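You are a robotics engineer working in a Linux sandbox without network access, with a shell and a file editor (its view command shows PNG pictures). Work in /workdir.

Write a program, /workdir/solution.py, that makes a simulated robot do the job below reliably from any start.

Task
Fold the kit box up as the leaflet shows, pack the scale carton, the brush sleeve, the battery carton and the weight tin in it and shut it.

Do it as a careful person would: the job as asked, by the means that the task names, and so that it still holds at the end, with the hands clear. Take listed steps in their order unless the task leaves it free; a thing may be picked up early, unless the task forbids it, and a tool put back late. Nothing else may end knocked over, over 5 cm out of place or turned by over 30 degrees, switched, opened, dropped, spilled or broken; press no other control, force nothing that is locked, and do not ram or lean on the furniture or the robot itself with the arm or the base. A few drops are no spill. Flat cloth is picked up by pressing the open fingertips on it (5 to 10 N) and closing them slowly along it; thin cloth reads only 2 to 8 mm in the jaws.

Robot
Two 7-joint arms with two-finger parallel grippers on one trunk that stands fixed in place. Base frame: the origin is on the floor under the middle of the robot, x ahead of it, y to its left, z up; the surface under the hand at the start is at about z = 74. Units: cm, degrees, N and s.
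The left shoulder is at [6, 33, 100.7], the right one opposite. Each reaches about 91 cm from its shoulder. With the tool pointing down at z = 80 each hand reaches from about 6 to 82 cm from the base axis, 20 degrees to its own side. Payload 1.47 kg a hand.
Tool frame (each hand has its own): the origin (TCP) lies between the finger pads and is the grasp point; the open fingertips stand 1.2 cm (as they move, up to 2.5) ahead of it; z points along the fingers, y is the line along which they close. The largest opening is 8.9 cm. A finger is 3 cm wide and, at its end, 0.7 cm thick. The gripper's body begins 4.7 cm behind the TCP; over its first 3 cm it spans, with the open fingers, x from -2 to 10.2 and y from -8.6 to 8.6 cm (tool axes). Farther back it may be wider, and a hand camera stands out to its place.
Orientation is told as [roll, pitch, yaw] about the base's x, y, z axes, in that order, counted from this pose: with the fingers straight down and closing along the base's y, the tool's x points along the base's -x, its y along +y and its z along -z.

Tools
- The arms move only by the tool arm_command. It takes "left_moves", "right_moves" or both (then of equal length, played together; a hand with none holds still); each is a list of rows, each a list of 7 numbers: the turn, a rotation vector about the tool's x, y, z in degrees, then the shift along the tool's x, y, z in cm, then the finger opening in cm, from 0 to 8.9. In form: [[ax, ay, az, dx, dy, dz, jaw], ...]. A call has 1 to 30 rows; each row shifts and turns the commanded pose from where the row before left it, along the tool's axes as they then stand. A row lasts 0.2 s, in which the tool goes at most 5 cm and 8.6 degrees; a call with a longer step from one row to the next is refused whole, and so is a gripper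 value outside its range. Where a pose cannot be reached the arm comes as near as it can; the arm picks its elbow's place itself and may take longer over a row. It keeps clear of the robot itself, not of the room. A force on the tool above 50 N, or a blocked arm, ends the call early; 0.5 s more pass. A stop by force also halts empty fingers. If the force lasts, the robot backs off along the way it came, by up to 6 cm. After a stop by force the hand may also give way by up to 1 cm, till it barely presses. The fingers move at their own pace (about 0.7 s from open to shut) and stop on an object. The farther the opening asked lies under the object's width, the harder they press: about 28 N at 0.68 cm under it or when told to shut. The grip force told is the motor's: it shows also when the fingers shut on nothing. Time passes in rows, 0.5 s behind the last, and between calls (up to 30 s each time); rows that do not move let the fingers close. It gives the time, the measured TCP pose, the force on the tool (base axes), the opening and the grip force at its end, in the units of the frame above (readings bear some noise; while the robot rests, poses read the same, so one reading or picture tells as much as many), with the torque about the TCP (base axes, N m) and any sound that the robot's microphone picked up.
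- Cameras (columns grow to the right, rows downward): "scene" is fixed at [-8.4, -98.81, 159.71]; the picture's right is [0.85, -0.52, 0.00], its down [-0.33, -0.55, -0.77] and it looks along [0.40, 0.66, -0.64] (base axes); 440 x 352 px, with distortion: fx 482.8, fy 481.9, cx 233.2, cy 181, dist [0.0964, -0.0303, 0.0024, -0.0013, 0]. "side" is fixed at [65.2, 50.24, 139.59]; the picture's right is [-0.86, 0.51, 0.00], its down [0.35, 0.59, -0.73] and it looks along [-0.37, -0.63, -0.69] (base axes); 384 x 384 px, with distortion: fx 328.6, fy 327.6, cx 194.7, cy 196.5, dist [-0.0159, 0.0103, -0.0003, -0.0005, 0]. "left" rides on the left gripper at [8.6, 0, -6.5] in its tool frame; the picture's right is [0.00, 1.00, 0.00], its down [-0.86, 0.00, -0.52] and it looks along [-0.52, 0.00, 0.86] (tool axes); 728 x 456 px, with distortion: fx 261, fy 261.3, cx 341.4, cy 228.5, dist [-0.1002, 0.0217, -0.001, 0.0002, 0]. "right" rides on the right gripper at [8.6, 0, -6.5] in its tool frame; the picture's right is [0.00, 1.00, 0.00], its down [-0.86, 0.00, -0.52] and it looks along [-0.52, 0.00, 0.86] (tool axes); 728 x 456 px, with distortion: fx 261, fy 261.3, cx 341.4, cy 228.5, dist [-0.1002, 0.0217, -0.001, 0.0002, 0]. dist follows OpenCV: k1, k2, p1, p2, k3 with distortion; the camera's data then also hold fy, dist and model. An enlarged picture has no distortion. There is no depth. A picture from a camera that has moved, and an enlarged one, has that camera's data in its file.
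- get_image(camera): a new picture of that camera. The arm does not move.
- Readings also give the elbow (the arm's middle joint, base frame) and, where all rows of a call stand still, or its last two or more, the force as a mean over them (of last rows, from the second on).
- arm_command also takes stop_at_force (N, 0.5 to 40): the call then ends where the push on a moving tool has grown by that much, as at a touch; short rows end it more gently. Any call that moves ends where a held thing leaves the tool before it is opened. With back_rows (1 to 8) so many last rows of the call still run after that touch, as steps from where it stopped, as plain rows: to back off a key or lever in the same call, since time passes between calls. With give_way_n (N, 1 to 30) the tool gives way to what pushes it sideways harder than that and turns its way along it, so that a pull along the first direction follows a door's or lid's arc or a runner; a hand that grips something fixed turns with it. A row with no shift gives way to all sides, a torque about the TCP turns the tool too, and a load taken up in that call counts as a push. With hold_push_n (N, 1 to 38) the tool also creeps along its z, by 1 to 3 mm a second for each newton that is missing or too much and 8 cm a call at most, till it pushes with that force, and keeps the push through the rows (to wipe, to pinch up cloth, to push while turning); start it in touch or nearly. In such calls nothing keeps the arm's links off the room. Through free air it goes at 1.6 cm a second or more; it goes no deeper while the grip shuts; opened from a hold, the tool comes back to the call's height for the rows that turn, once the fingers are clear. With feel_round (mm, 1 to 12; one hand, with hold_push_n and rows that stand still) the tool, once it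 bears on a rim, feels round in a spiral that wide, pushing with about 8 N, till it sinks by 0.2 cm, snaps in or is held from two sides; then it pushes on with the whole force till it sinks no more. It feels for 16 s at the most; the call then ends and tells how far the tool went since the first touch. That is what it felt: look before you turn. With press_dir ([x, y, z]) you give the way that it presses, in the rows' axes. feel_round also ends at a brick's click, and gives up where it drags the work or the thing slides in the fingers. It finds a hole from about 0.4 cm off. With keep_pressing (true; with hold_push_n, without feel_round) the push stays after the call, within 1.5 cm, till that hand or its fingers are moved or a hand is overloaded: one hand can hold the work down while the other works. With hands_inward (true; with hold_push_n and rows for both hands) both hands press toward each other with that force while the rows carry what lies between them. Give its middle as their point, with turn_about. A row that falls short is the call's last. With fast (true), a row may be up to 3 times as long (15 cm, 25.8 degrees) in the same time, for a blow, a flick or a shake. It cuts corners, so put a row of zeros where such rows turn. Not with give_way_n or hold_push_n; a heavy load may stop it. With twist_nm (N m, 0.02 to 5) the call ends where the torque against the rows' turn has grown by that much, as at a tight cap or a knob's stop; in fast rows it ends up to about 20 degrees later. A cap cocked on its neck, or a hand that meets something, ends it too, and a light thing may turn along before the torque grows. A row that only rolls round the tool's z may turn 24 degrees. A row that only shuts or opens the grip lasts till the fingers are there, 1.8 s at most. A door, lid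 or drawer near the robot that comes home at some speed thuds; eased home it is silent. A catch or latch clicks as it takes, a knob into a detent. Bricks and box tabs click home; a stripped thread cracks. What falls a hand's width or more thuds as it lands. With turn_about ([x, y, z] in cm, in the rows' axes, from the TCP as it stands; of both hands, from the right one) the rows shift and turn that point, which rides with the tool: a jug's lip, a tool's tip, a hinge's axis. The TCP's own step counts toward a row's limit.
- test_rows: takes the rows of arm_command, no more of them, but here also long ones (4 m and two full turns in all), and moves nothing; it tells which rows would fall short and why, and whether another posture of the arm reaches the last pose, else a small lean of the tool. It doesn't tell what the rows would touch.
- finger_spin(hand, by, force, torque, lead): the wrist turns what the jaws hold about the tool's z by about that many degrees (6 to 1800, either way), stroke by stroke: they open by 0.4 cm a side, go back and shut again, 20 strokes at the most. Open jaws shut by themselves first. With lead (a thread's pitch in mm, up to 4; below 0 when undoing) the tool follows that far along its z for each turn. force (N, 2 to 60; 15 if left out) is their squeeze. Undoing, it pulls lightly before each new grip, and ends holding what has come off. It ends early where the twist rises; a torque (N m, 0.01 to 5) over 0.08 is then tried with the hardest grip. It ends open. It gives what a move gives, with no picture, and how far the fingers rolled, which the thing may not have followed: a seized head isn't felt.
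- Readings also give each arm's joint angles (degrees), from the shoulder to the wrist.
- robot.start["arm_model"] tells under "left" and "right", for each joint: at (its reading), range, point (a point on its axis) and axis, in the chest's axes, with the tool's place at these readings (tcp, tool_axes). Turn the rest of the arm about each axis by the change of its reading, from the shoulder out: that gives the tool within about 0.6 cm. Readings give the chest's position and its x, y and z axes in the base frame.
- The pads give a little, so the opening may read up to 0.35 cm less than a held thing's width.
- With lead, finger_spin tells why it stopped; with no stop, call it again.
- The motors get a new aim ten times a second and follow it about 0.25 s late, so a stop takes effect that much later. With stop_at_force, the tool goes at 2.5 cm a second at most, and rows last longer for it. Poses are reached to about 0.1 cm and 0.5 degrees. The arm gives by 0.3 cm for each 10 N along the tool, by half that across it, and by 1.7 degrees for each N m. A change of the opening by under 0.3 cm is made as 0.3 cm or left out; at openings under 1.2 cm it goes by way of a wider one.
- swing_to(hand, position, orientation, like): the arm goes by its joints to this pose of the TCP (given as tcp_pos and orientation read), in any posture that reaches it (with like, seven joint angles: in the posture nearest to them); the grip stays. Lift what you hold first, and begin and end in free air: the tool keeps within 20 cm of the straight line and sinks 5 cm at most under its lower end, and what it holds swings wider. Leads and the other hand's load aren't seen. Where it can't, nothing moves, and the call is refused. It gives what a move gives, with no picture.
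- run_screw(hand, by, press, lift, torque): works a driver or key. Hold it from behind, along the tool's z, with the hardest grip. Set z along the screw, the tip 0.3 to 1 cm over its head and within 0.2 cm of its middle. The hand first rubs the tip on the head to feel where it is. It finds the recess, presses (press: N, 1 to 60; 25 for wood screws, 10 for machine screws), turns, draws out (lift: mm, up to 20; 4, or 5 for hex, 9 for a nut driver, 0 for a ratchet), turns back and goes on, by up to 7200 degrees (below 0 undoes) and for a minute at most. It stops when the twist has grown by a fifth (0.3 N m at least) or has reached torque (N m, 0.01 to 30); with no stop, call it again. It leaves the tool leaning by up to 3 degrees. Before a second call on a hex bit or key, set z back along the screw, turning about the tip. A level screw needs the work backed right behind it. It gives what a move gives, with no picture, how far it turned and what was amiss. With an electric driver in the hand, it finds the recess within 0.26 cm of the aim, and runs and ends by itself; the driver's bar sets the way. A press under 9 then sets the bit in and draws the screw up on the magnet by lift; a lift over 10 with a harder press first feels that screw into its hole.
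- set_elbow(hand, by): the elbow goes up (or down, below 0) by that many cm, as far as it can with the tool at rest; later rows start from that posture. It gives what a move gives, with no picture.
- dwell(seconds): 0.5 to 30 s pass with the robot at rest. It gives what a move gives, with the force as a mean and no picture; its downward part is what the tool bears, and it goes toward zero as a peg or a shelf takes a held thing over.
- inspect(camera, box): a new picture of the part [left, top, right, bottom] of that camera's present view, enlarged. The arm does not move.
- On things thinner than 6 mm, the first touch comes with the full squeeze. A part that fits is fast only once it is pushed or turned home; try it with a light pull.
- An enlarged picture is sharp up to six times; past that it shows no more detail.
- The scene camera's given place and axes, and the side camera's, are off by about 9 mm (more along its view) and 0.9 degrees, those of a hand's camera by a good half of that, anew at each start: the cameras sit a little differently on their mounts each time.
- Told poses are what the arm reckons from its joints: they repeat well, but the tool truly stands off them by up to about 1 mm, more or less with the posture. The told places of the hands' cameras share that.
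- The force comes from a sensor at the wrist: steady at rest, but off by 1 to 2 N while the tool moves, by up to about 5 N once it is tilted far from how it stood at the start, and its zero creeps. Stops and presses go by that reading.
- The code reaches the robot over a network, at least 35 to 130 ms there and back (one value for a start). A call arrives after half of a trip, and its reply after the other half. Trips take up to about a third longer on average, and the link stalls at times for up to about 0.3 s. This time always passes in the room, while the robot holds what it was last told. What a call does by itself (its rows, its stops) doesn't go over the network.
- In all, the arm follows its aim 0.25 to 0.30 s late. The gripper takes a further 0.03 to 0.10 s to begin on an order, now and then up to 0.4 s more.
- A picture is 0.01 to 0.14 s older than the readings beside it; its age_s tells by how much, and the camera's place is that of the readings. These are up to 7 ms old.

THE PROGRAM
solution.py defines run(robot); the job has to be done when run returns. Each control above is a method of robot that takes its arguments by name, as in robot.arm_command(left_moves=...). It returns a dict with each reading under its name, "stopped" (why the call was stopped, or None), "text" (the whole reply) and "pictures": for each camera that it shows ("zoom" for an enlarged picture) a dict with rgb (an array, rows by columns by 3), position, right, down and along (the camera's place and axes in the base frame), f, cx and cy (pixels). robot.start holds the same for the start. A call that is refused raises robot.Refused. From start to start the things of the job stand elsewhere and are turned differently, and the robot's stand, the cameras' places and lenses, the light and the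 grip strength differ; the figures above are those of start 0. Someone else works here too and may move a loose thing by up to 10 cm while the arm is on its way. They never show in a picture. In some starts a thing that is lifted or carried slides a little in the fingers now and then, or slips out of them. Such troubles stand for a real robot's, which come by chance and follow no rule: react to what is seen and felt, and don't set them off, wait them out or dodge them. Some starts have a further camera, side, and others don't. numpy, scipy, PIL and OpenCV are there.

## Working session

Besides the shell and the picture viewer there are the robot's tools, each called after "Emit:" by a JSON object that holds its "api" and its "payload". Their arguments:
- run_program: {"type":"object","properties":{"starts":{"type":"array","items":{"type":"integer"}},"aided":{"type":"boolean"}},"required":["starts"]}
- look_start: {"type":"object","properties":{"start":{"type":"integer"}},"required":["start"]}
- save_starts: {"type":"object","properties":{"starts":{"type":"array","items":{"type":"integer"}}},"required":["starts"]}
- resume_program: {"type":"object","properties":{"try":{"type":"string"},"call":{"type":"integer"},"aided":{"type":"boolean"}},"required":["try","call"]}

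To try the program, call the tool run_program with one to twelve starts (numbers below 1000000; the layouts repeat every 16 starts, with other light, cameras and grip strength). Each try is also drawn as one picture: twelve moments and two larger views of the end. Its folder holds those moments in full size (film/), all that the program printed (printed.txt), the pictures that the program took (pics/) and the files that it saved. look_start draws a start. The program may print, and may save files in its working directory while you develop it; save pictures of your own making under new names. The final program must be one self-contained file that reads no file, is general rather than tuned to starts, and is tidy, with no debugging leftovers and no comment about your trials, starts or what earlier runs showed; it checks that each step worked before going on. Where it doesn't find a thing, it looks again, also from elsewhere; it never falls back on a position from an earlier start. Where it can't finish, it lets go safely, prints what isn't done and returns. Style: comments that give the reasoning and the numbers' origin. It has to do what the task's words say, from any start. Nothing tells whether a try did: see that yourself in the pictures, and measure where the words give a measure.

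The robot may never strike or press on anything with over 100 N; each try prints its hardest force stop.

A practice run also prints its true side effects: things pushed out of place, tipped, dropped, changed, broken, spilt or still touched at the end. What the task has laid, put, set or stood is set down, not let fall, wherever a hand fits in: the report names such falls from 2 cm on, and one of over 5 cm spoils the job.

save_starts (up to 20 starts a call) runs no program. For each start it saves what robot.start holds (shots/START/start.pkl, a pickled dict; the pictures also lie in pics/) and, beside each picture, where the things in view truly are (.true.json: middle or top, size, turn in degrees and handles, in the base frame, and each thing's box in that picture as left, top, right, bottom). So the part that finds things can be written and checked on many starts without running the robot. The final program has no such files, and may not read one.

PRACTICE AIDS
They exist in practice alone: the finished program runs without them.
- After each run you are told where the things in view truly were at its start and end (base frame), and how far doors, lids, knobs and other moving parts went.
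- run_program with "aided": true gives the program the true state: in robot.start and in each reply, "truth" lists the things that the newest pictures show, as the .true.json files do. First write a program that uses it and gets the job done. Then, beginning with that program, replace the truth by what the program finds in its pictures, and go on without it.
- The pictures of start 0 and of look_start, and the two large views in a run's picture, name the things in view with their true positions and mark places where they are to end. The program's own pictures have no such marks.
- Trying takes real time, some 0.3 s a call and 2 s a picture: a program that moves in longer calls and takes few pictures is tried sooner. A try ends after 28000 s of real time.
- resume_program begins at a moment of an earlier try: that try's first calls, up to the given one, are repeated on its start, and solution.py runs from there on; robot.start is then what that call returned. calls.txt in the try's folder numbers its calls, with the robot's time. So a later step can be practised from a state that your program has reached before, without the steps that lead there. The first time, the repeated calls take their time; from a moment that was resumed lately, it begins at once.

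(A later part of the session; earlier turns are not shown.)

```bash
cd /workdir; cat src/d1_view.py src/d2_things.py
```

```text
# ---------------------------------------------------------------------------------- pictures

def hand_spheres(jaw):
    """A gripper as balls (x, y, z, radius) in tool axes: fingers, knuckles, body, then camera."""
    balls = [(x, jaw / 2 + 0.6, tip_ahead(jaw) - z, 0.95) for x in (-1, 0, 1) for z in (0.6, 1.6, 2.6, 3.6)]
    balls += [(0, jaw / 2 + 1.7, -1.8, 1.7), (0, 3.3 + 0.3 * jaw, -3.7, 2.4),
              (0, 2.5, -7, 3.4), (0, 2, -12, 4.2)]
    return np.array(balls + [(x, -y, z, r) for x, y, z, r in balls]
                    + [(0, 0, -17, 5), (0, 0, -23, 5.5), (-4.5, 0, -10, 2.7), (9.4, 0, -8.2, 2.6)])


class View:
    """One picture of a hand's camera, with the hands that may hide something in it."""
    OFFSETS = np.arange(-60, 61) * 0.05     # cm across a line at which its surroundings are read

    def __init__(self, picture, hand):
        self.picture, self.hand, self.rgb = picture, hand, picture['rgb']
        # Logarithms make contrasts independent of the light.
        self.log = np.log(self.rgb.astype(np.float32) + 10) - hand.cast
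        self.grey = self.log.mean(2)
        balls = []
        for each in (hand.link.left, hand.link.right):
            own = hand_spheres(each.width)[:-1 if each is hand else None]
            balls.append(np.c_[each.pose[0] + own[:, :3] @ each.pose[1].T, own[:, 3]])
        self.balls = np.vstack(balls)
        self.correct(hand.mount)

    def correct(self, mount):
        axes = np.array([self.picture[key] for key in ('right', 'down', 'along')]).T
        self.eye = vec(*self.picture['position']) + axes @ mount[:3]
        self.axes = axes @ Rotation.from_rotvec(mount[3:], degrees=True).as_matrix()

    def project(self, points):
        lens, d = self.picture, (points - self.eye) @ self.axes
        x, y = (d[..., i] / np.maximum(d[..., 2], 1e-3) for i in (0, 1))
        k1, k2, p1, p2, k3 = lens.get('dist', [0] * 5)
        r2 = np.minimum(x * x + y * y, 9)
        gain = 1 + r2 * (k1 + r2 * (k2 + r2 * k3))
        return np.stack([lens['f'] * (x * gain + 2 * p1 * x * y + p2 * (r2 + 2 * x * x)) + lens['cx'],
                         lens.get('fy', lens['f']) * (y * gain + p1 * (r2 + 2 * y * y) + 2 * p2 * x * y)
                         + lens['cy']], -1)

    def sample(self, image, points):
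        """An image's values at a 2-D array of points."""
        pixels = self.project(points).astype(np.float32)
        return cv2.remap(image, pixels, None, cv2.INTER_LINEAR, borderMode=cv2.BORDER_REPLICATE)

    def shows(self, points):
        """Which points lie inside the picture and behind no hand."""
        pixels = self.project(points)
        seen = ((pixels > 4) & (pixels < vec(*self.grey.shape[::-1]) - 5)).all(-1)
        way, far = unit(points - self.eye), norm(points - self.eye)
        for *centre, radius in self.balls:
            along = way @ (centre - self.eye)
            seen &= (along < 0) | (along > far) | (norm(centre - self.eye) ** 2 - along ** 2 > radius ** 2)
        return seen

    def evidence(self, points, runs, dark):
        """For short pieces of line: the direction across each, and how much the picture looks like
        that line (below 1, about 0 by chance) at each offset. Flat creases and slots are dark
        lines; any other edge shows as a change of brightness."""
        across = unit(np.cross(runs, points - self.eye))
        strips = (points[:, None, None] + across[:, None, None] * self.OFFSETS[:, None, None]
                  + runs[:, None, None] * np.linspace(-0.45, 0.45, 8)[:, None])
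        profile = self.sample(self.grey, strips.reshape(len(points), -1, 3))
        profile = profile.reshape(len(points), -1, 8).mean(2)
        soft = gaussian_filter1d(profile, 1.6, axis=1)
        line = np.maximum(np.minimum(np.roll(soft, 8, 1), np.roll(soft, -8, 1)) - soft, 0)
        edge = 6 * gaussian_filter1d(np.abs(gaussian_filter1d(profile, 1.0, axis=1, order=1)), 2.5, axis=1)
        # Strengths level off, so that no single hard shadow outweighs many faint lines.
        strength = np.where(dark[:, None], line / (line + 0.04), edge / (edge + 0.12))
        return across, strength - gaussian_filter1d(strength, 14, axis=1)


# ------------------------------------------------------------------------------ seeing the box

def pieces(start, end):
    """A line cut into pieces of about 2 cm: their middles and their runs."""
    count = max(1, round(norm(end - start) / 2))
    return [(start + (end - start) * (k + 0.5) / count, (end - start) / count) for k in range(count)]


def panel_lines(name):
    """A panel's pieces of line as middles, runs, and kinds: cut edge, crease or slot."""
    corners = [vec(*corner, CARD / 2) for corner in PANELS[name][1]]
    if name == 'floor':
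        lines = [(vec(s * 3.45, 7.05, CARD), vec(s * 7, 7.05, CARD), 'slot') for s in (-1, 1)]
    else:
        lines = [(corners[-1], corners[0], 'crease')]
        joints = [HINGE[child] for child in CREASES if PANELS[child][0] == name]
        lines += [(a, b, 'cut') for a, b in zip(corners, corners[1:]) if norm(b - a) > 1
                  and not any(norm((a + b) / 2 - joint) < 0.5 for joint in joints)]
    return [np.array(column) for column in zip(*[
        (*piece, kind) for a, b, kind in lines for piece in pieces(a, b)])]


LINES = {name: panel_lines(name) for name in PANELS}
BORNE_OUT = 0.15    # the flat blank's lines give 0.25 at its true place, and 0.1 a panel off


def box_lines(box, view, names=PANELS, changed=None):
    """The pieces of line of these panels that the view should show: middles, runs, and which of
    them are dark lines."""
    eye = box.local(view.eye)
    folded = {name: box.folded(name, changed or {}) for name in PANELS}
    found = []
    for name in names:
        if 'front ear' in name and box.angles['wall top'] > 60:
            continue    # it is inside the double wall
        middles, runs, kinds = LINES[name]
        turn, shift = folded[name]
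        middles, dark = middles @ turn.T + shift, kinds == 'slot'
        if name != 'floor':
            # A crease shows at the card's surface: inside the fold or outside, as the eye stands.
            crease = kinds == 'crease'
            faces = np.array([turn[:, 2], folded[PANELS[name][0]][0][:, 2]])
            inside = (faces @ (eye - middles[0]) > 0).all()
            corner = CARD / 2 * faces.sum(0) / max(1 + faces[0] @ faces[1], 0.7)
            middles[crease] += corner if inside else -corner
            dark |= crease & (faces[0] @ faces[1] > cos(15))
        found.append((middles, runs @ turn.T, dark))
    middles, runs, dark = map(np.concatenate, zip(*found))
    # Leave out what is seen nearly end-on, and what lies over 0.7 behind another panel.
    seen = view.shows(box.at(middles)) & (norm(np.cross(unit(runs), unit(middles - eye))) > 0.35)
    for name, (turn, shift) in folded.items():
        start, end = (eye - shift) @ turn, (middles - shift) @ turn
        rise = end[:, 2] - start[2]
        part = (CARD / 2 - start[2]) / np.where(np.abs(rise) < 1e-6, 1e-6, rise)
        hit = (start + (end - start) * part[:, None])[:, None, :2] - PANELS[name][1]
        sides = np.roll(PANELS[name][1], -1, 0) - PANELS[name][1]
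        turning = np.sign(sides[:, 0] * hit[..., 1] - sides[:, 1] * hit[..., 0])
        within = np.abs(turning.sum(1)) == len(sides)
        seen &= ~(within & (part > 0) & ((1 - part) * norm(end - start) > 0.7))
    return box.at(middles[seen]), runs[seen] @ box.axes.T, dark[seen]


def match_creases(view):
    """Every (score, x, y, yaw) at which the table looks somewhat like the blank's creases and slots."""
    scale = 4       # pixels a cm
    # The lines along u and those along v, on a sheet of 32 x 46 with the floor's middle at (16, 30).
    masks = np.zeros((2, 32 * scale, 46 * scale), np.float32)
    for middles, runs, kinds in LINES.values():
        for middle, run in zip(middles[kinds != 'cut'], runs[kinds != 'cut']):
            ends = [tuple(int(round(x)) for x in ((middle + k * run)[1::-1] + (30, 16)) * scale)
                    for k in (-0.5, 0.5)]
            cv2.line(masks[int(abs(run[1]) > abs(run[0]))], *ends, 1)
    # The table in front of the robot, seen from straight above and turned to each yaw in turn.
    u, v = np.meshgrid(np.arange(-36, 36, 1 / scale), np.arange(-52, 38, 1 / scale), indexing='ij')
    matches = []
    for yaw in sweep(-51, 51, 1.5):
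        points = Box((43, -16, yaw)).at(np.stack([u, v, np.full_like(u, CARD)], -1))
        grey, score = view.sample(view.grey, points), 0
        for k in (0, 1):
            soft = gaussian_filter1d(gaussian_filter1d(grey, 0.6 * scale, axis=k), 0.15 * scale, axis=1 - k)
            line = np.minimum(np.roll(soft, 2, 1 - k), np.roll(soft, -2, 1 - k)) - soft
            score = score + cv2.matchTemplate(np.clip(line / 0.03, 0, 1), masks[k], cv2.TM_CCORR)
        peaks = np.argwhere(score == cv2.dilate(score, np.ones((8 * scale + 1,) * 2)))
        matches += [(score[i, j], *points[i + 16 * scale, j + 30 * scale, :2], yaw) for i, j in peaks]
    return matches


def calibrate(box, views):
    """Fit the flat blank's pose and the errors of the cameras' mounts to several views. The errors
    turn with the hand while the blank stays, which tells them apart. Give each view's evidence."""
    def apply(x):
        box.pose = x[:3].copy()
        for hand, mount in zip(hands, x[3:].reshape(-1, 6)):
            hand.mount = mount.copy()
        for view in views:
            view.correct(view.hand.mount)

    hands = list(dict.fromkeys(view.hand for view in views))
    x = np.r_[box.pose, np.zeros(6 * len(hands))]
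    for window in (1.2, 0.6, 0.3):
        apply(x)
        marks = []
        for view in views:
            points, runs, dark = box_lines(box, view)
            points, runs = points[dark], runs[dark]
            across, table = view.evidence(points, runs, dark[dark])
            table[:, np.abs(View.OFFSETS) > window] = 0
            found = view.project(points + across * View.OFFSETS[table.argmax(1), None])
            run = unit(view.project(points + runs / 10) - view.project(points))
            normal = run[:, ::-1] * (1, -1) * norm(points - view.eye)[:, None] / view.picture['f']
            good = table.max(1) > 0.15
            marks.append((box.local(points[good]), found[good], normal[good]))

        def misses(x):
            apply(x)
            # Lines are found to about 0.06 cm; mounts are off by less than 0.8 cm and degrees.
            return np.concatenate([((view.project(box.at(points)) - found) * normal).sum(1) / 0.06
                                   for view, (points, found, normal) in zip(views, marks)] + [x[3:] / 0.8])

        x = least_squares(misses, x, loss='cauchy', f_scale=1 + 2 * window).x
    apply(x)
    return np.array([fit_pose(Box(box.pose), view, 0.2) for view in views])


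def search_blank(views):
    """The flat blank's pose, or None. Its creases repeat from panel to panel, so the best match
    may be a panel off: fit the four best places, and take the one that the views bear out."""
    matches = np.array(sorted(match for view in views for match in match_creases(view)))[:, 1:]
    best = BORNE_OUT, None
    for _ in range(4):
        box = Box(matches[-1])
        matches = matches[norm(matches[:, :2] - box.pose[:2]) > 4]
        score = calibrate(box, views).mean()
        if score > best[0]:
            best = score, box.pose
    return best[1]


def fit_pose(box, view, reach, turn=None):
    """Move the box by up to reach cm to where its lines fit the view best; give the evidence per
    piece of line, a little less where few are seen."""
    points, runs, dark = box_lines(box, view)
    if len(points) < 10:
        return 0.0
    across, table = view.evidence(points, runs, dark)
    arm = points - box.at(0, 0, 0)
    effect = np.c_[across[:, :2], (np.cross(UP, arm) * across).sum(1) * np.radians(1)]
    change = np.zeros(3)
    for span, angle in ((reach, turn or 3 * reach), (0.2, 0.8)):
        steps = np.linspace(-1, 1, 17)
        tries = change + np.stack(np.meshgrid(steps, steps, steps), -1).reshape(-1, 3) * (span, span, angle)
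        index = np.rint(tries @ effect.T / 0.05).astype(int).clip(-50, 50) + 60
        scores = table[np.arange(len(points)), index].sum(1) / (len(points) + 10)
        change = tries[scores.argmax()]
    box.pose = box.pose + change
    return scores.max()


def fit_angle(box, view, name, low, high):
    """Set a crease to the angle at which the panels that hang on it fit the view best."""
    moved = [name]
    for other, (parent, _) in PANELS.items():
        if parent in moved:
            moved.append(other)
    angles, scores = sweep(low, high, 1), []
    for angle in angles:
        points, runs, dark = box_lines(box, view, moved, {name: angle})
        scores.append(view.evidence(points, runs, dark)[1][:, 60].sum() if len(points) else 0)
    box.angles[name] = angles[np.argmax(scores)]
    return max(scores)


def lid_gap(box, view):
    """By how many degrees the lid stands ajar, or 90 if it is wide open. The edges of a shut lid
    are hard to tell from those of the walls, so this goes by the frame that is printed on it."""
    corners = [vec(*corner, 0) for corner in mirrored((8.2, -13.9), (8.2, -26.05))]
    middles, runs = map(np.array, zip(*[piece for a, b in zip(corners, np.roll(corners, 1, 0))
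                                        for piece in pieces(a, b)]))
    best = 0.2, 90      # half of what the frame gives where it is in view
    for gap in range(-4, 50):
        turn, shift = box.folded('lid', {'back wall': 88, 'lid': 92 - gap})
        points = box.at(middles @ turn.T + shift)
        _, table = view.evidence(points, runs @ (box.axes @ turn).T, np.full(len(points), True))
        best = max(best, ((table[:, 60] * view.shows(points)).mean(), gap))
    return best[1]


# ---------------------------------------------------------------------- seeing the other things

# Length, width and height.
SIZES = {'scale carton': (10.0, 5.6, 2.1), 'brush sleeve': (9.6, 2.2, 1.7),
         'battery carton': (4.8, 2.4, 1.7), 'weight tin': (4.2, 4.2, 1.9), 'board': (29.0, 17.0, 0.9)}
# Colours as log(red / green), log(blue / green), read from pictures. The scale carton is dark grey.
COLOURS = {'brush sleeve': vec(-0.45, 0.02), 'battery carton': vec(-0.55, -0.46),
           'weight tin': vec(0.85, -0.14), 'board': vec(-0.08, -0.28), 'card or table': vec(0.27, -0.36)}
CARD_COLOUR = vec(0.17, 0, -0.29)   # its red, green and blue under white light, as logarithms
SEEN = 0.25     # a good scores 0.3 in full glare and 0.7 without; the print on other things, 0.15


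def grid(middle, reach, step):
    """A level square of points."""
    count = int(reach / step)
    x, y = np.meshgrid(*[np.arange(-count, count + 1) * step] * 2, indexing='ij')
    return middle + np.stack([x, y, 0 * x], -1)


def rectangle(length, width):
    """Points round a rectangle, a centimetre apart at most."""
    corners = np.array([(1, 1, 0), (1, -1, 0), (-1, -1, 0), (-1, 1, 0)]) * (length, width, 0) / 2
    return np.array([a + (b - a) * t for a, b in zip(corners, np.roll(corners, 1, 0))
                     for t in sweep(0, 1, 1 / norm(b - a))])


def outline(name, place, yaw):
    """Points round a thing's foot."""
    length, width, _ = SIZES[name]
    if name == 'weight tin':
        return place + np.array([rot(UP, a) @ U for a in range(0, 360, 20)]) * width / 2
    return place + rectangle(length, width) @ rot(UP, yaw).T


def balance(box, views):
    """Learn a camera's colour cast from its views of the blank: plain card has the same colour
    in any light, and the cast is what differs from it."""
    floor = box.at(grid(UP * CARD, 7, 0.5))
    log = np.median([view.sample(view.log, floor) for view in views], axis=(0, 1, 2))
    views[0].hand.cast += log - log[1] - CARD_COLOUR


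def likeness(view, name, points):
    """How much the picture looks like a thing at these points: 1 for its colour, -1 for any other.
    White print and glare may be anything, and so may what is hidden."""
    log = cv2.GaussianBlur(view.sample(view.log, points), (0, 0), 0.7)
    colour = log[..., ::2] - log[..., 1:2]
    misfits, depths = {'grey': norm(colour)}, {}
    for other, typical in COLOURS.items():
        # Shadow deepens a colour, and gloss pales that of the goods.
        palest = 0.2 if other == name != 'board' else 0.7
        depths[other] = np.clip(colour @ typical / (typical @ typical), palest, 1.5)
        misfits[other] = norm(colour - depths[other][..., None] * typical)
    misfits['board'] += np.maximum(log.mean(-1) - 5.1, 0)   # it is matt: bright green is a good in glare
    share = dict(zip(misfits, softmax(-np.array([*misfits.values()]) / 0.04, axis=0)))
    white = share['grey'] * expit((log.mean(-1) - 4.9) / 0.1)
    if name == 'scale carton':
        own, sure = share['grey'] - white, 1
    elif name == 'board':
        own = 1 - share['card or table'] - white
        sure = 1 - share['grey'] - share['weight tin']
    else:
        own, sure = share[name], np.minimum(depths[name] / 0.6, 1)
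    return (own * sure + 0.2 * white - (1 - own - white)) * view.shows(points)


def body(name, middle, axes):
    """Points round a thing's bottom and top."""
    ring, half = outline(name, np.zeros(3), 0), UP * SIZES[name][2] / 2
    return middle + np.vstack([ring - half, ring + half]) @ axes.T


def beyond_outline(view, points, solid):
    """How far a level square of points lies outside the outline that a solid has in the view."""
    rays = solid - view.eye
    shadow = view.eye + rays * (points[0, 0, 2] - view.eye[2]) / rays[:, 2:]
    planes = np.unique(ConvexHull(shadow[:, :2]).equations.round(3), axis=0)
    return (points[..., :2] @ planes[:, :2].T + planes[:, 2]).max(-1)


def fit_outline(view, name, start, foot):
    """Refine a thing's (x, y, yaw). The side faces show too, so fit the whole body's outline as the
    camera sees it. The score is how much that has the thing's colour, less how much its rim has."""
    length, width, height = SIZES[name]
    step = width / 12
    points = grid(vec(*start[:2], foot + height), length / 2 + width, step / 2)
    like = likeness(view, name, points)

    def beyond(change):
        x, y, yaw = start + change
        return beyond_outline(view, points, body(name, vec(x, y, foot + height / 2), rot(UP, yaw))) / step

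    fit = minimize(lambda change: -(like * expit(-4 * beyond(change))).sum(), np.zeros(3),
                   method='Nelder-Mead', bounds=[(-1.2, 1.2), (-1.2, 1.2), (-12, 12)],
                   options=dict(initial_simplex=np.diag([0.4, 0.4, 4, 0])[:, :3], xatol=0.03, fatol=1))
    out = beyond(fit.x)
    score = like[out < 0].mean() - np.maximum(like, 0)[(out > 1.5) & (out < 4)].mean()
    return score, *(start + fit.x)


def lying(yaw, pitch, roll):
    """The axes of a thing whose front end is raised by the pitch."""
    return rot(UP, yaw) @ rot(-V, pitch) @ rot(U, roll)


def fit_fallen(views, name, near):
    """Fit a good that may lie anyhow to views from several sides: (middle, yaw, pitch, roll)."""
    length, width, _ = SIZES[name]
    step, reach = width / 12, length / 2 + 5
    # Begin in the middle of the space that has its colour in all views at once.
    space = np.array([grid(vec(*near[:2], TABLE + z), reach, 0.4) for z in sweep(0.5, 7.5, 0.5)])
    shared = np.min([[likeness(view, name, layer) for layer in space] for view in views], axis=0)
    middle = softmax(shared.ravel() / 0.2) @ space.reshape(-1, 3)
    points = grid(middle, length / 2 + 3, step)
    likes = [likeness(view, name, points) for view in views]

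    def misfit(x):
        solid = body(name, x[:3], lying(*x[3:]))
        found = sum((like * expit(-4 * beyond_outline(view, points, solid) / step)).sum()
                    for view, like in zip(views, likes))
        # Outlines tell little of a thin good's roll, and it seldom has much.
        return (x[5] / 100) ** 2 - found * step ** 2 / (length * width * len(views))

    starts = sorted((vec(*middle, yaw, pitch, 0) for yaw in range(0, 360, 15) for pitch in (10, 35, 60)),
                    key=misfit)
    simplex = np.diag([0.7, 0.7, 0.7, 10, 10, 10, 0])[:, :6]
    x = min((minimize(misfit, start, method='Nelder-Mead',
                      options=dict(initial_simplex=start + simplex, xatol=0.3, fatol=0.002))
             for start in starts[:4]), key=lambda fit: fit.fun).x
    return (x[:3], *x[3:]) if x[4] >= 0 else (x[:3], x[3] + 180, -x[4], -x[5])


def find_thing(view, name, middle, reach, level):
    """Look for a thing around a point: (score, place of its foot, yaw). level tells the ground's
    height at a point."""
    length, width, height = SIZES[name]
    step, size = width / 12, length / 2 + width
    points = grid(vec(*middle[:2], level(middle) + height * 0.7), reach + size, step)
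    like = likeness(view, name, points).astype(np.float32)
    patch, rough = grid(np.zeros(3), size, step), []
    for yaw in range(0, 180, 6):
        beyond = (np.abs(patch @ rot(UP, yaw))[..., :2] - (length / 2, width / 2)).max(-1) / width
        inside, ring = [(mask / mask.sum()).astype(np.float32)
                        for mask in (beyond < 0, (beyond > 0.2) & (beyond < 0.5))]
        score = cv2.filter2D(like, -1, inside) - cv2.filter2D(np.maximum(like, 0), -1, ring)
        score[norm(points[..., :2] - middle[:2]) > reach] = -np.inf
        rough.append((score.max(), *points.reshape(-1, 3)[score.argmax(), :2], yaw))
    # In glare an end face may pass for the whole thing, so also refine the best crosswise match.
    first = max(rough)
    crosswise = max(match for match in rough if abs(sin(match[3] - first[3])) > sin(45))
    score, x, y, yaw = max(fit_outline(view, name, vec(x, y, yaw), level(vec(x, y, 0)))
                           for _, x, y, yaw in (first, crosswise))
    return score, vec(x, y, level(vec(x, y, 0))), yaw


def find_leaflet(views):
    """The foot of the leaflet's stand, where brown table ends and white paper begins, as
    (contrast, x at y = 0, slope)."""
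    x, y = np.meshgrid(np.arange(48, 90, 0.25), np.arange(-35, 15), indexing='ij')
    best = (0, np.inf, 0)
    for slope in sweep(-0.3, 0.3, 0.02):
        points = np.stack([x + slope * y, y, np.full_like(x, TABLE)], -1)
        total = 0
        for view in views:
            log = view.sample(view.log, points)
            step = gaussian_filter1d(log[..., 2] - log[..., 0], 2.5, axis=0, order=1) * 6
            total = total + np.clip(step, -0.3, 0.3) * view.shows(points)
        profile = total.mean(1) / len(views)
        best = max(best, (profile.max(), x[profile.argmax(), 0], slope))
    return best
```

```bash
cd /workdir; cat src/d3_eyes.py; sed -n 1,260p src/e_steps.py
```

```text
class Eyes:
    """What the robot knows of the table, and the looks that keep it up to date."""

    def __init__(self, robot):
        self.link = Link(robot)
        self.left, self.right = self.link.left, self.link.right
        self.box = self.board = self.leaflet = None

    def view(self, hand):
        return View(self.link.call('get_image', camera=hand.name)['pictures'][hand.name], hand)

    def survey(self):
        """Find the blank, the board and the leaflet, and learn how the cameras sit."""
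        def view_from(hand, place, camera):
            hand.travel(place + shift, tool(camera))
            return self.view(hand)

        for hand in (self.right, self.left):
            hand.home()
        for shift in (vec(0, 0, 0), vec(-4, -4, 0), vec(3, 4, 0)):
            views = []
            for hand, y in ((self.right, -18), (self.left, -2)):
                outward = V * hand.side
                views += [view_from(hand, vec(42, y, 104) - 6 * outward, -outward),
                          view_from(hand, vec(50, y, 104), U),
                          view_from(hand, vec(42, y, 104) + 6 * outward, outward)]
                if hand is self.right:
                    pose = search_blank(views)
                if pose is not None:
                    # Only views from two heights tell a camera's shift from its tilt.
                    views.append(view_from(hand, Box(pose).at(0, 4 * hand.side - 4, 11), outward))
                hand.travel(vec(44, 29 * hand.side - 5, 104), tool(outward))
            if pose is None:
                continue
            self.box = Box(pose)
            agreeing = (calibrate(self.box, views) > BORNE_OUT).sum()
            balance(self.box, [view for view in views if view.hand is self.left])
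            contrast, *self.leaflet = find_leaflet(views[::2])
            view = self.view(self.left)
            score, *self.board = find_thing(view, 'board', vec(46, 16, 0), 16, lambda _: TABLE)
            # With the cameras' errors known, the views must all put the blank at the same place.
            if agreeing >= len(views) - 1 and contrast > 0.05 and score > 0.4:
                return
        raise Failed('the blank, the board and the leaflet are not all to be seen')

    def leaflet_foot(self, y):
        """How far ahead the table is free at this y."""
        return self.leaflet[0] + self.leaflet[1] * y

    def board_edge(self, x):
        """How near the board comes to a box that stands at this x."""
        points = outline('board', *self.board)
        away = np.abs(points[:, 0] - x)
        return points[away < away.min() + 8, 1].min()

    def level(self, point):
        """The height of the ground at a point: the box's floor, the board or the table."""
        place, yaw = self.board
        if (np.abs(self.box.local(point)[:2]) < FLOOR).all():
            return TABLE + CARD
        on_board = (np.abs((point - place) @ rot(UP, yaw))[:2] < vec(*SIZES['board'][:2]) / 2).all()
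        return TABLE + on_board * SIZES['board'][2]

    def track(self, view):
        """Bring the box's pose up to date; tell whether the view shows the box. A fit at the old
        place may rest on a few parallel lines, so also try wherever someone may have pushed it."""
        box, start, fits = self.box, self.box.pose.copy(), []
        for shift in grid(np.zeros(3), 10, 2.5).reshape(-1, 3):
            box.pose = start + shift
            fits.append((fit_pose(box, view, 1.5, turn=12), *box.pose))
        box.pose = vec(*max(fits)[1:])
        far = fit_pose(box, view, 1.0) / 1.15, *box.pose    # a new place has to fit clearly better
        box.pose = start
        score, *pose = max(far, (fit_pose(box, view, 1.5), *box.pose))
        seen = score > 0.08     # chance gives 0.05, the box 0.13 to 0.35
        box.pose = vec(*pose) if seen else start
        return seen

    def look(self, hand, place, camera, scan=None):
        """Find the box from a place over it, and measure creases between two limits each."""
        for shift in (vec(0, 0, 0), vec(0, 0, 6), vec(-4, 4 * hand.side, 8)):
            hand.hover(self.box.at(vec(*place) + shift), self.box.axes @ tool(camera))
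            view = self.view(hand)
            if self.track(view):
                for name, limits in (scan or {}).items():
                    fit_angle(self.box, view, name, *limits)
                return view
        raise Failed('the box is not to be seen')

    def find_good(self, name):
        """Look for a good in the box and on and around the board, from other sides if glare hides
        it: (view, place, yaw)."""
        # The last look takes in all the table onto which a good may have been pushed or dropped.
        looks = (vec(0, -1, 22), V, 17), (vec(0, -4, 25), U, 20), (vec(-5, 3, 28), V, 30)
        for shift, camera, reach in looks:
            view = self.look(self.left, shift - 2 * V, camera)
            score, place, yaw = find_thing(view, name, self.box.at(0, 0, 0), 10, self.level)
            if score < SEEN:
                self.left.home()    # with a good in the hand, the arm has no such way to untwist
                self.left.travel(self.board[0] + shift, tool(camera))
                view = self.view(self.left)
                score, *board = find_thing(view, 'board', self.board[0], 11, lambda _: TABLE)
                if score > 0.5:
                    self.board = board
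                score, place, yaw = find_thing(view, name, self.board[0], reach, self.level)
            if score >= SEEN:
                return view, place, yaw
        raise Failed(f'the {name} is not to be seen')

    def find_fallen(self, name, near):
        """Look at a good from three sides. If it does not lie flat on the ground, tell how it lies:
        (middle, yaw, pitch, roll)."""
        views = []
        for camera in (V, U, -V):
            self.left.hover(vec(*near[:2], TABLE + 18) + camera * 2, tool(camera))
            views.append(self.view(self.left))
        middle, *angles = fit_fallen(views, name, near)
        return (middle, *angles) if middle[2] > self.level(middle) + SIZES[name][2] / 2 + 0.7 else None


# ------------------------------------------------------------------------------------ the job

NEAREST = 42    # with the box any nearer, the right elbow is fully bent at the panels on the near side


def front_point(front, top, inner, along, u=0.0):
    """A point on the inner wall, along cm from its crease, for these three crease angles."""
    return (HINGE['front wall'] + U * u + LENGTH['front wall'] * rising(V, front)
            + LENGTH['wall top'] * rising(V, front + top) + along * rising(V, front + top + inner))


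def lid_point(back, lid, along, u=0.0):
    """A point on the lid, along cm from its crease, for these two crease angles."""
    return (HINGE['back wall'] + U * u + LENGTH['back wall'] * rising(-V, back)
            + along * rising(-V, back + lid))


def behind(hinge, out, length, angle, radius, axes):
    """The pose in which a shut finger's back lies against the outer face of a raised panel.
    Up to 90 degrees the panel's edge rides on the finger; beyond, the fingertip presses the face."""
    along, normal = rising(out, angle), rising(out, angle - 90)
    finger = -np.sign(axes[:, 1] @ out)
    if angle <= 90:
        # The finger reaches up to 2.4 below the edge, which bears on its bar, 1.3 from the middle.
        edge = hinge + along * length + normal * CARD / 2
        overlap = min(edge[2] - 0.2, np.interp(angle, [40, 90], [2.4, length - radius + 0.8]))
        edge -= out * np.interp(angle, [15, 30, 60, 90], [0, 0.3, 0.3, 0])
        return edge - axes @ vec(0, finger * 1.3, tip_ahead(0) - overlap), axes, 0.0
    tip = foremost(tip_points(0, [finger]) @ axes.T, -normal)
    return hinge + along * radius + normal * CARD / 2 - tip, axes, 0.0


def behind_lid(angle):
    """The finger's pose behind the lid; the angle is the back wall's and the lid's together."""
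    lid = max(angle - 90, min(12, angle / 5))   # the lid's crease gives 12 before the wall stands
    # While the lid is low, an upright finger would push it edge-on: a leaning one ramps it up.
    axes = tool(U, -V, np.interp(angle, [20, 60, 160], [40, 0, 30]))
    return behind(lid_point(angle - lid, lid, 0, -3.5), -V, 14.4, angle,
                  np.interp(angle, [90, 170], [12.6, 10.5]), axes)


class Folder(Eyes):
    """The steps of the leaflet. Each begins with a look and raises Failed if it did not work."""

    def attempt(self, hand, step, *arguments):
        """Do a step; if it fails, take the hand back and try again."""
        for _ in range(2):
            try:
                return step(*arguments)
            except Failed as error:
                print('Trying again:', error)
                hand.withdraw()
        return step(*arguments)

    # ---- holding and moving the box

    def hold(self, hand, point, axes, force=35):
        """Pin the box with shut fingers. The hand keeps pressing while the other one works: with
        35 N on it, friction holds the blank against a push of about 10 N."""
        box = self.box
        self.look(hand, (0, point[1] / 4, 22), U)
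        position, _, _ = touching(point, UP, axes)
        # A stretched arm bears less: 73 from its shoulder, it stalls under 35 N.
        force = min(force, float(np.interp(norm((box.at(position) - hand.shoulder)[:2]), [67, 78], [38, 25])))
        hand.travel(*box.put(position + UP * 9, axes, 0.0))
        if hand.move(box.at(position + UP * 0.7), stop_at_force=8):
            raise Failed('the finger meets something above the place where it is to hold the box')
        hand.pin(force)
        if hand.force[2] < force / 2 or box.local(hand.pose[0])[2] < position[2] - 1.5:
            raise Failed('the finger misses the box')

    def let_go(self, hand):
        """Ease the push off first, or the arm would spring sideways and take the box along."""
        hand.press(1, 3)
        hand.come_off(UP * 2)
        hand.shift(UP * 11)

    def slide_blank(self, goal):
        """Press the flat blank with both hands and slide it to a pose. The pads grip card better
        than the table does, and two of them, 27 apart, can also turn it."""
        left, right, box, link = self.left, self.right, self.box, self.link
        # Where the blank lies near, the right hand presses farther out, or its elbow is fully bent.
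        out = np.clip(NEAREST - box.at(0, -17, 0)[0], 0, 6)
        spots = {hand: vec(u, v, CARD + tip_ahead(0)) for hand, u, v in ((right, out, -17), (left, 0, 10))}
        for hand, spot in spots.items():
            hand.travel(*box.put(spot + UP * 12, tool(V * hand.side), 0.0))
        before = box.pose
        if not self.track(self.view(right)) or norm(box.pose[:2] - before[:2]) > 1.5:
            return      # it has been moved meanwhile
        link.play({hand: [(box.at(spot + UP * 0.4), hand.aim[1], None)] for hand, spot in spots.items()})
        link.play({hand: [(*hand.aim, None)] * 6 for hand in spots}, hold_push_n=12)
        change, middle = goal - box.pose, box.at(0, 0, 0)
        # Half a centimetre a row; a degree moves the farther hand by 0.3.
        parts = sweep(0, 1, 0.5 / max(norm(change[:2]), abs(change[2]) * 0.3, 0.5))[1:]
        link.play({hand: [(middle + vec(*change[:2], 0) * t + rot(UP, change[2] * t) @ (hand.aim[0] - middle),
                           rot(UP, change[2] * t) @ hand.aim[1], None) for t in parts]
                   for hand in spots}, may_stop=True, hold_push_n=12)
        # A stop only cuts the slide short: the hands tell how far the blank has come.
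        yaw = heading(left.pose[0] - right.pose[0]) - heading(spots[left] - spots[right])
        box.pose = vec(*(left.pose[0] - rot(UP, yaw) @ spots[left])[:2], yaw)
        link.play({hand: [(hand.aim[0] + UP * z, hand.aim[1], None) for z in (1, 14)] for hand in spots})
        for hand in spots:
            hand.aim = hand.pose

    def place_blank(self):
        """Lay the blank straight, with room for a finger all round it, and pin it. The inner wall's
        edge is 19.15 from the middle; the far side wall's is at 15, and a hand behind it needs 3
        more at the least."""
        left, right = self.left, self.right
        self.survey()
        y = self.board_edge(self.leaflet_foot(0) - 21) - 19.15 - 2.5
        foot = self.leaflet_foot(y - 5)
        # The farther right the blank lies, the nearer it has to be for the left arm to reach it;
        # but the table may end as little as 39 before the leaflet.
        x = np.clip(np.interp(y, [-22, -16], [42, 49]), foot - 23, foot - 21)
        goal = vec(max(x, min(NEAREST, foot - 20)), y, 0)

        def in_place(slack):
            return norm(self.box.pose[:2] - goal[:2]) < slack and abs(self.box.pose[2]) < 3 * slack

        for _ in range(7):
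            if in_place(1):
                right.travel(*self.box.put(vec(-6, -30, 20), tool(-V)))
                self.attempt(left, self.hold, left, vec(0, 4, CARD), tool(-V, V, 45))
                self.look(right, (-3, -8, 18), -V)
                if in_place(2):
                    return
                self.let_go(left)
                left.travel(*self.box.put(vec(0, 24, 22), tool(V)))
            try:
                self.slide_blank(goal)
            except Failed as error:
                print('Trying again:', error)
                for hand in (left, right):
                    hand.withdraw()
            left.travel(*self.box.put(vec(0, 24, 22), tool(V)))
            self.look(right, (0, -10, 24), -V)
        raise Failed('the blank does not slide to its place')

    # ---- raising a panel that lies flat

    def stroke(self, hand, edge, out, radius, camera, force, angles):
        """Set one pad on the table by a panel's edge, push against the edge and rise along an arc:
        friction takes the edge up. Tell through how many of the angles it stayed on the pad."""
        box, jaw, gap = self.box, 4.0, 0.6
        axes = tool(camera, out, 6)     # the lean keeps the other finger 0.4 higher, over the card
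        pad = axes @ vec(0, np.sign(axes[:, 1] @ out) * jaw / 2, tip_ahead(jaw))
        start = edge + out * gap - pad
        hand.travel(*box.put(start + UP * 6, axes, jaw))
        hand.move(box.at(start + UP * 0.35))
        free = hand.force
        hand.press(6, 4, may_stop=True)
        # The finger slides up to the edge and on by as much as it yields, at about 16 N a cm.
        hand.shift(box.axes @ -out * (gap + 0.1 + force / 16), step=0.12, may_stop=True, **hand.pushing(6))
        kept = 0
        for a0, a1 in zip([0, *angles], angles):
            centre = hand.aim[0] - box.axes @ rising(out, a0) * radius
            arc = np.linspace(a0, a1, min(int(radius * (a1 - a0) / 8), 30))     # 0.14 cm a row
            hand.follow([(centre + box.axes @ rising(out, a) * radius, hand.aim[1], None) for a in arc],
                        may_stop=True, **hand.pushing(force, box.axes @ -out))
            if norm(hand.force - free) < 1.3:   # no more than the sensor's drift: it has slipped off
                break
            kept += 1
        hand.shift(box.axes @ out * ((start - box.local(hand.aim[0])) @ out), step=0.7, may_stop=True)
        hand.come_off(UP)
        return kept

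    def lift(self, hand, name, hinge, length, camera, place, first_radius=None):
        """Bend a flat panel up so far that it stays off the table and a finger fits behind it.
        Flat card takes 13 N to start; once its edge is off the table, 5 N carry it further."""
        out = OUT[name]
        edge = hinge * vec(1, 1, 0) + out * length
        for _ in range(4):
            started = self.stroke(hand, edge, out, first_radius or length, camera, 13, [25, 40])
            self.look(hand, place, camera)
            if started:
                raised = self.stroke(hand, edge, out, length, camera, 5, [35, 62]) == 2
                self.box.angles[name] = 27 if raised else 15
                self.look(hand, place, camera)
                if raised:
                    return
        raise Failed(f'the {name} does not come off the table')

    def push_over(self, hand, hinge, out, length, camera, angle, trail):
        """Push a raised panel over with the back of a shut finger and hold it there a while. Open
        fingers would curl in under such a load."""
        def at(a, overlap=0.9):
            axes = tool(camera, out, np.interp(a, [90, 150], [0, trail]))
            return behind(hinge, out, length, a, length - overlap, axes)

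        box = self.box
        start, axes, _ = at(15)
        start = start + out * 0.8
        hand.travel(*box.put(start + UP * 7, axes, 0.0))
        # The gap may be narrow, with the leaflet's stand close behind: feel the way down. From the
        # last centimetre the finger reaches under the panel all the same.
        if hand.move(box.at(start), stop_at_force=8) and hand.pose[0][2] > box.at(start)[2] + 1:
            raise Failed('something is in the way behind a panel')
        hand.follow(box.path(map(at, sweep(15, 90, 5))))
        hand.follow(box.path(map(at, sweep(95, angle, 5))), stop_at_force=25)
        self.link.dwell(12)
        # On the way back the finger lies lower, or the panel's edge would catch under its bar.
        hand.follow(box.path(at(a, 1.7) for a in sweep(angle - 18, 95, 8)))
        hand.shift(box.axes @ out * 2, step=0.7)
        hand.shift(UP * 6)

    def fold_flat_panel(self, name, across, camera, angle, wanted, place, trail=0):
        """Card springs back to about two thirds of what it is folded beyond 14 degrees, if it is
        held for 10 s. So fold a panel to an angle well past the one wanted, and measure from a place
        where it rests. The finger works this far across from the panel's middle, and its wrist
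        trails by up to trail degrees."""
        hand, box = self.right, self.box
        hinge = HINGE[name] + across
        self.look(hand, place, camera)
        if box.angles[name] < 45:
            self.lift(hand, name, hinge, LENGTH[name], camera, place)
        for extra in (0, 6):
            self.push_over(hand, hinge, OUT[name], LENGTH[name], camera, angle + extra, trail)
            box.angles[name] = wanted
            self.look(hand, place, camera, {name: (25, 115)})
            if box.angles[name] > wanted - 7:
                break
        if box.angles[name] < wanted - 18:
            raise Failed(f'the {name} does not stay up')

    # ---- ears

    def sweep_ear(self, hand, side, end, angle):
        """Swing an ear in with the fingertip just over the floor; a higher push tips the side wall."""
        hinge, inward, outward = vec(side * 9.65, end * 7.33, 0), -U * side, V * end

        def at(a, clear=0.0):
            along, ahead = outward * cos(a) + inward * sin(a), inward * cos(a) - outward * sin(a)
            # The wrist trails. It also leans aside: to the left, or the far front ear is out of
            # reach, and off its own shoulder on the way to the near back ear.
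            aside = {(1, 1): 15 * max(cos(a), 0), (-1, -1): 8 * clear * off_shoulder}
            lean = -ahead * 10 + V * aside.get((side, end), 0)
            axes = tool(outward, lean, norm(lean))
            points = tip_points(0) @ axes.T
            tip = foremost(points * vec(1, 1, 0), ahead) + UP * points[:, 2].min()
            # It pushes 4.3 out on an ear 5.9 long, and passes 0.35 over the card.
            return hinge + along * 4.3 - ahead * CARD / 2 - inward * clear + UP * 0.65 - tip, axes, 0.0

        box = self.box
        off_shoulder = np.sign(box.at(hinge + outward * 4.3)[1] - hand.shoulder[1])
        start, axes, _ = at(0, 2.4)
        hand.travel(*box.put(start + UP * 9, axes, 0.0))
        if hand.move(box.at(start), stop_at_force=8):
            raise Failed('something is in the way beside an ear')
        hand.follow(box.path([at(0, 1.3), *map(at, sweep(0, angle, 10))]), step=1, stop_at_force=15)
        self.link.dwell(8)
        hand.follow(box.path(map(at, sweep(angle, 60, 15))), step=1.5)
        hand.shift(UP * 8)

    def fold_ear(self, hand, where, end, angle):
        """An ear that rests at 65 or more is taken along by the wall that comes up outside it."""
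        side, toward = SIDES[where], 1 if end == 'front' else -1
        name, place = f'{where} {end} ear', (side * 6, toward * 8, 18)
        self.look(hand, place, V * toward)
        self.sweep_ear(hand, side, toward, angle)
```

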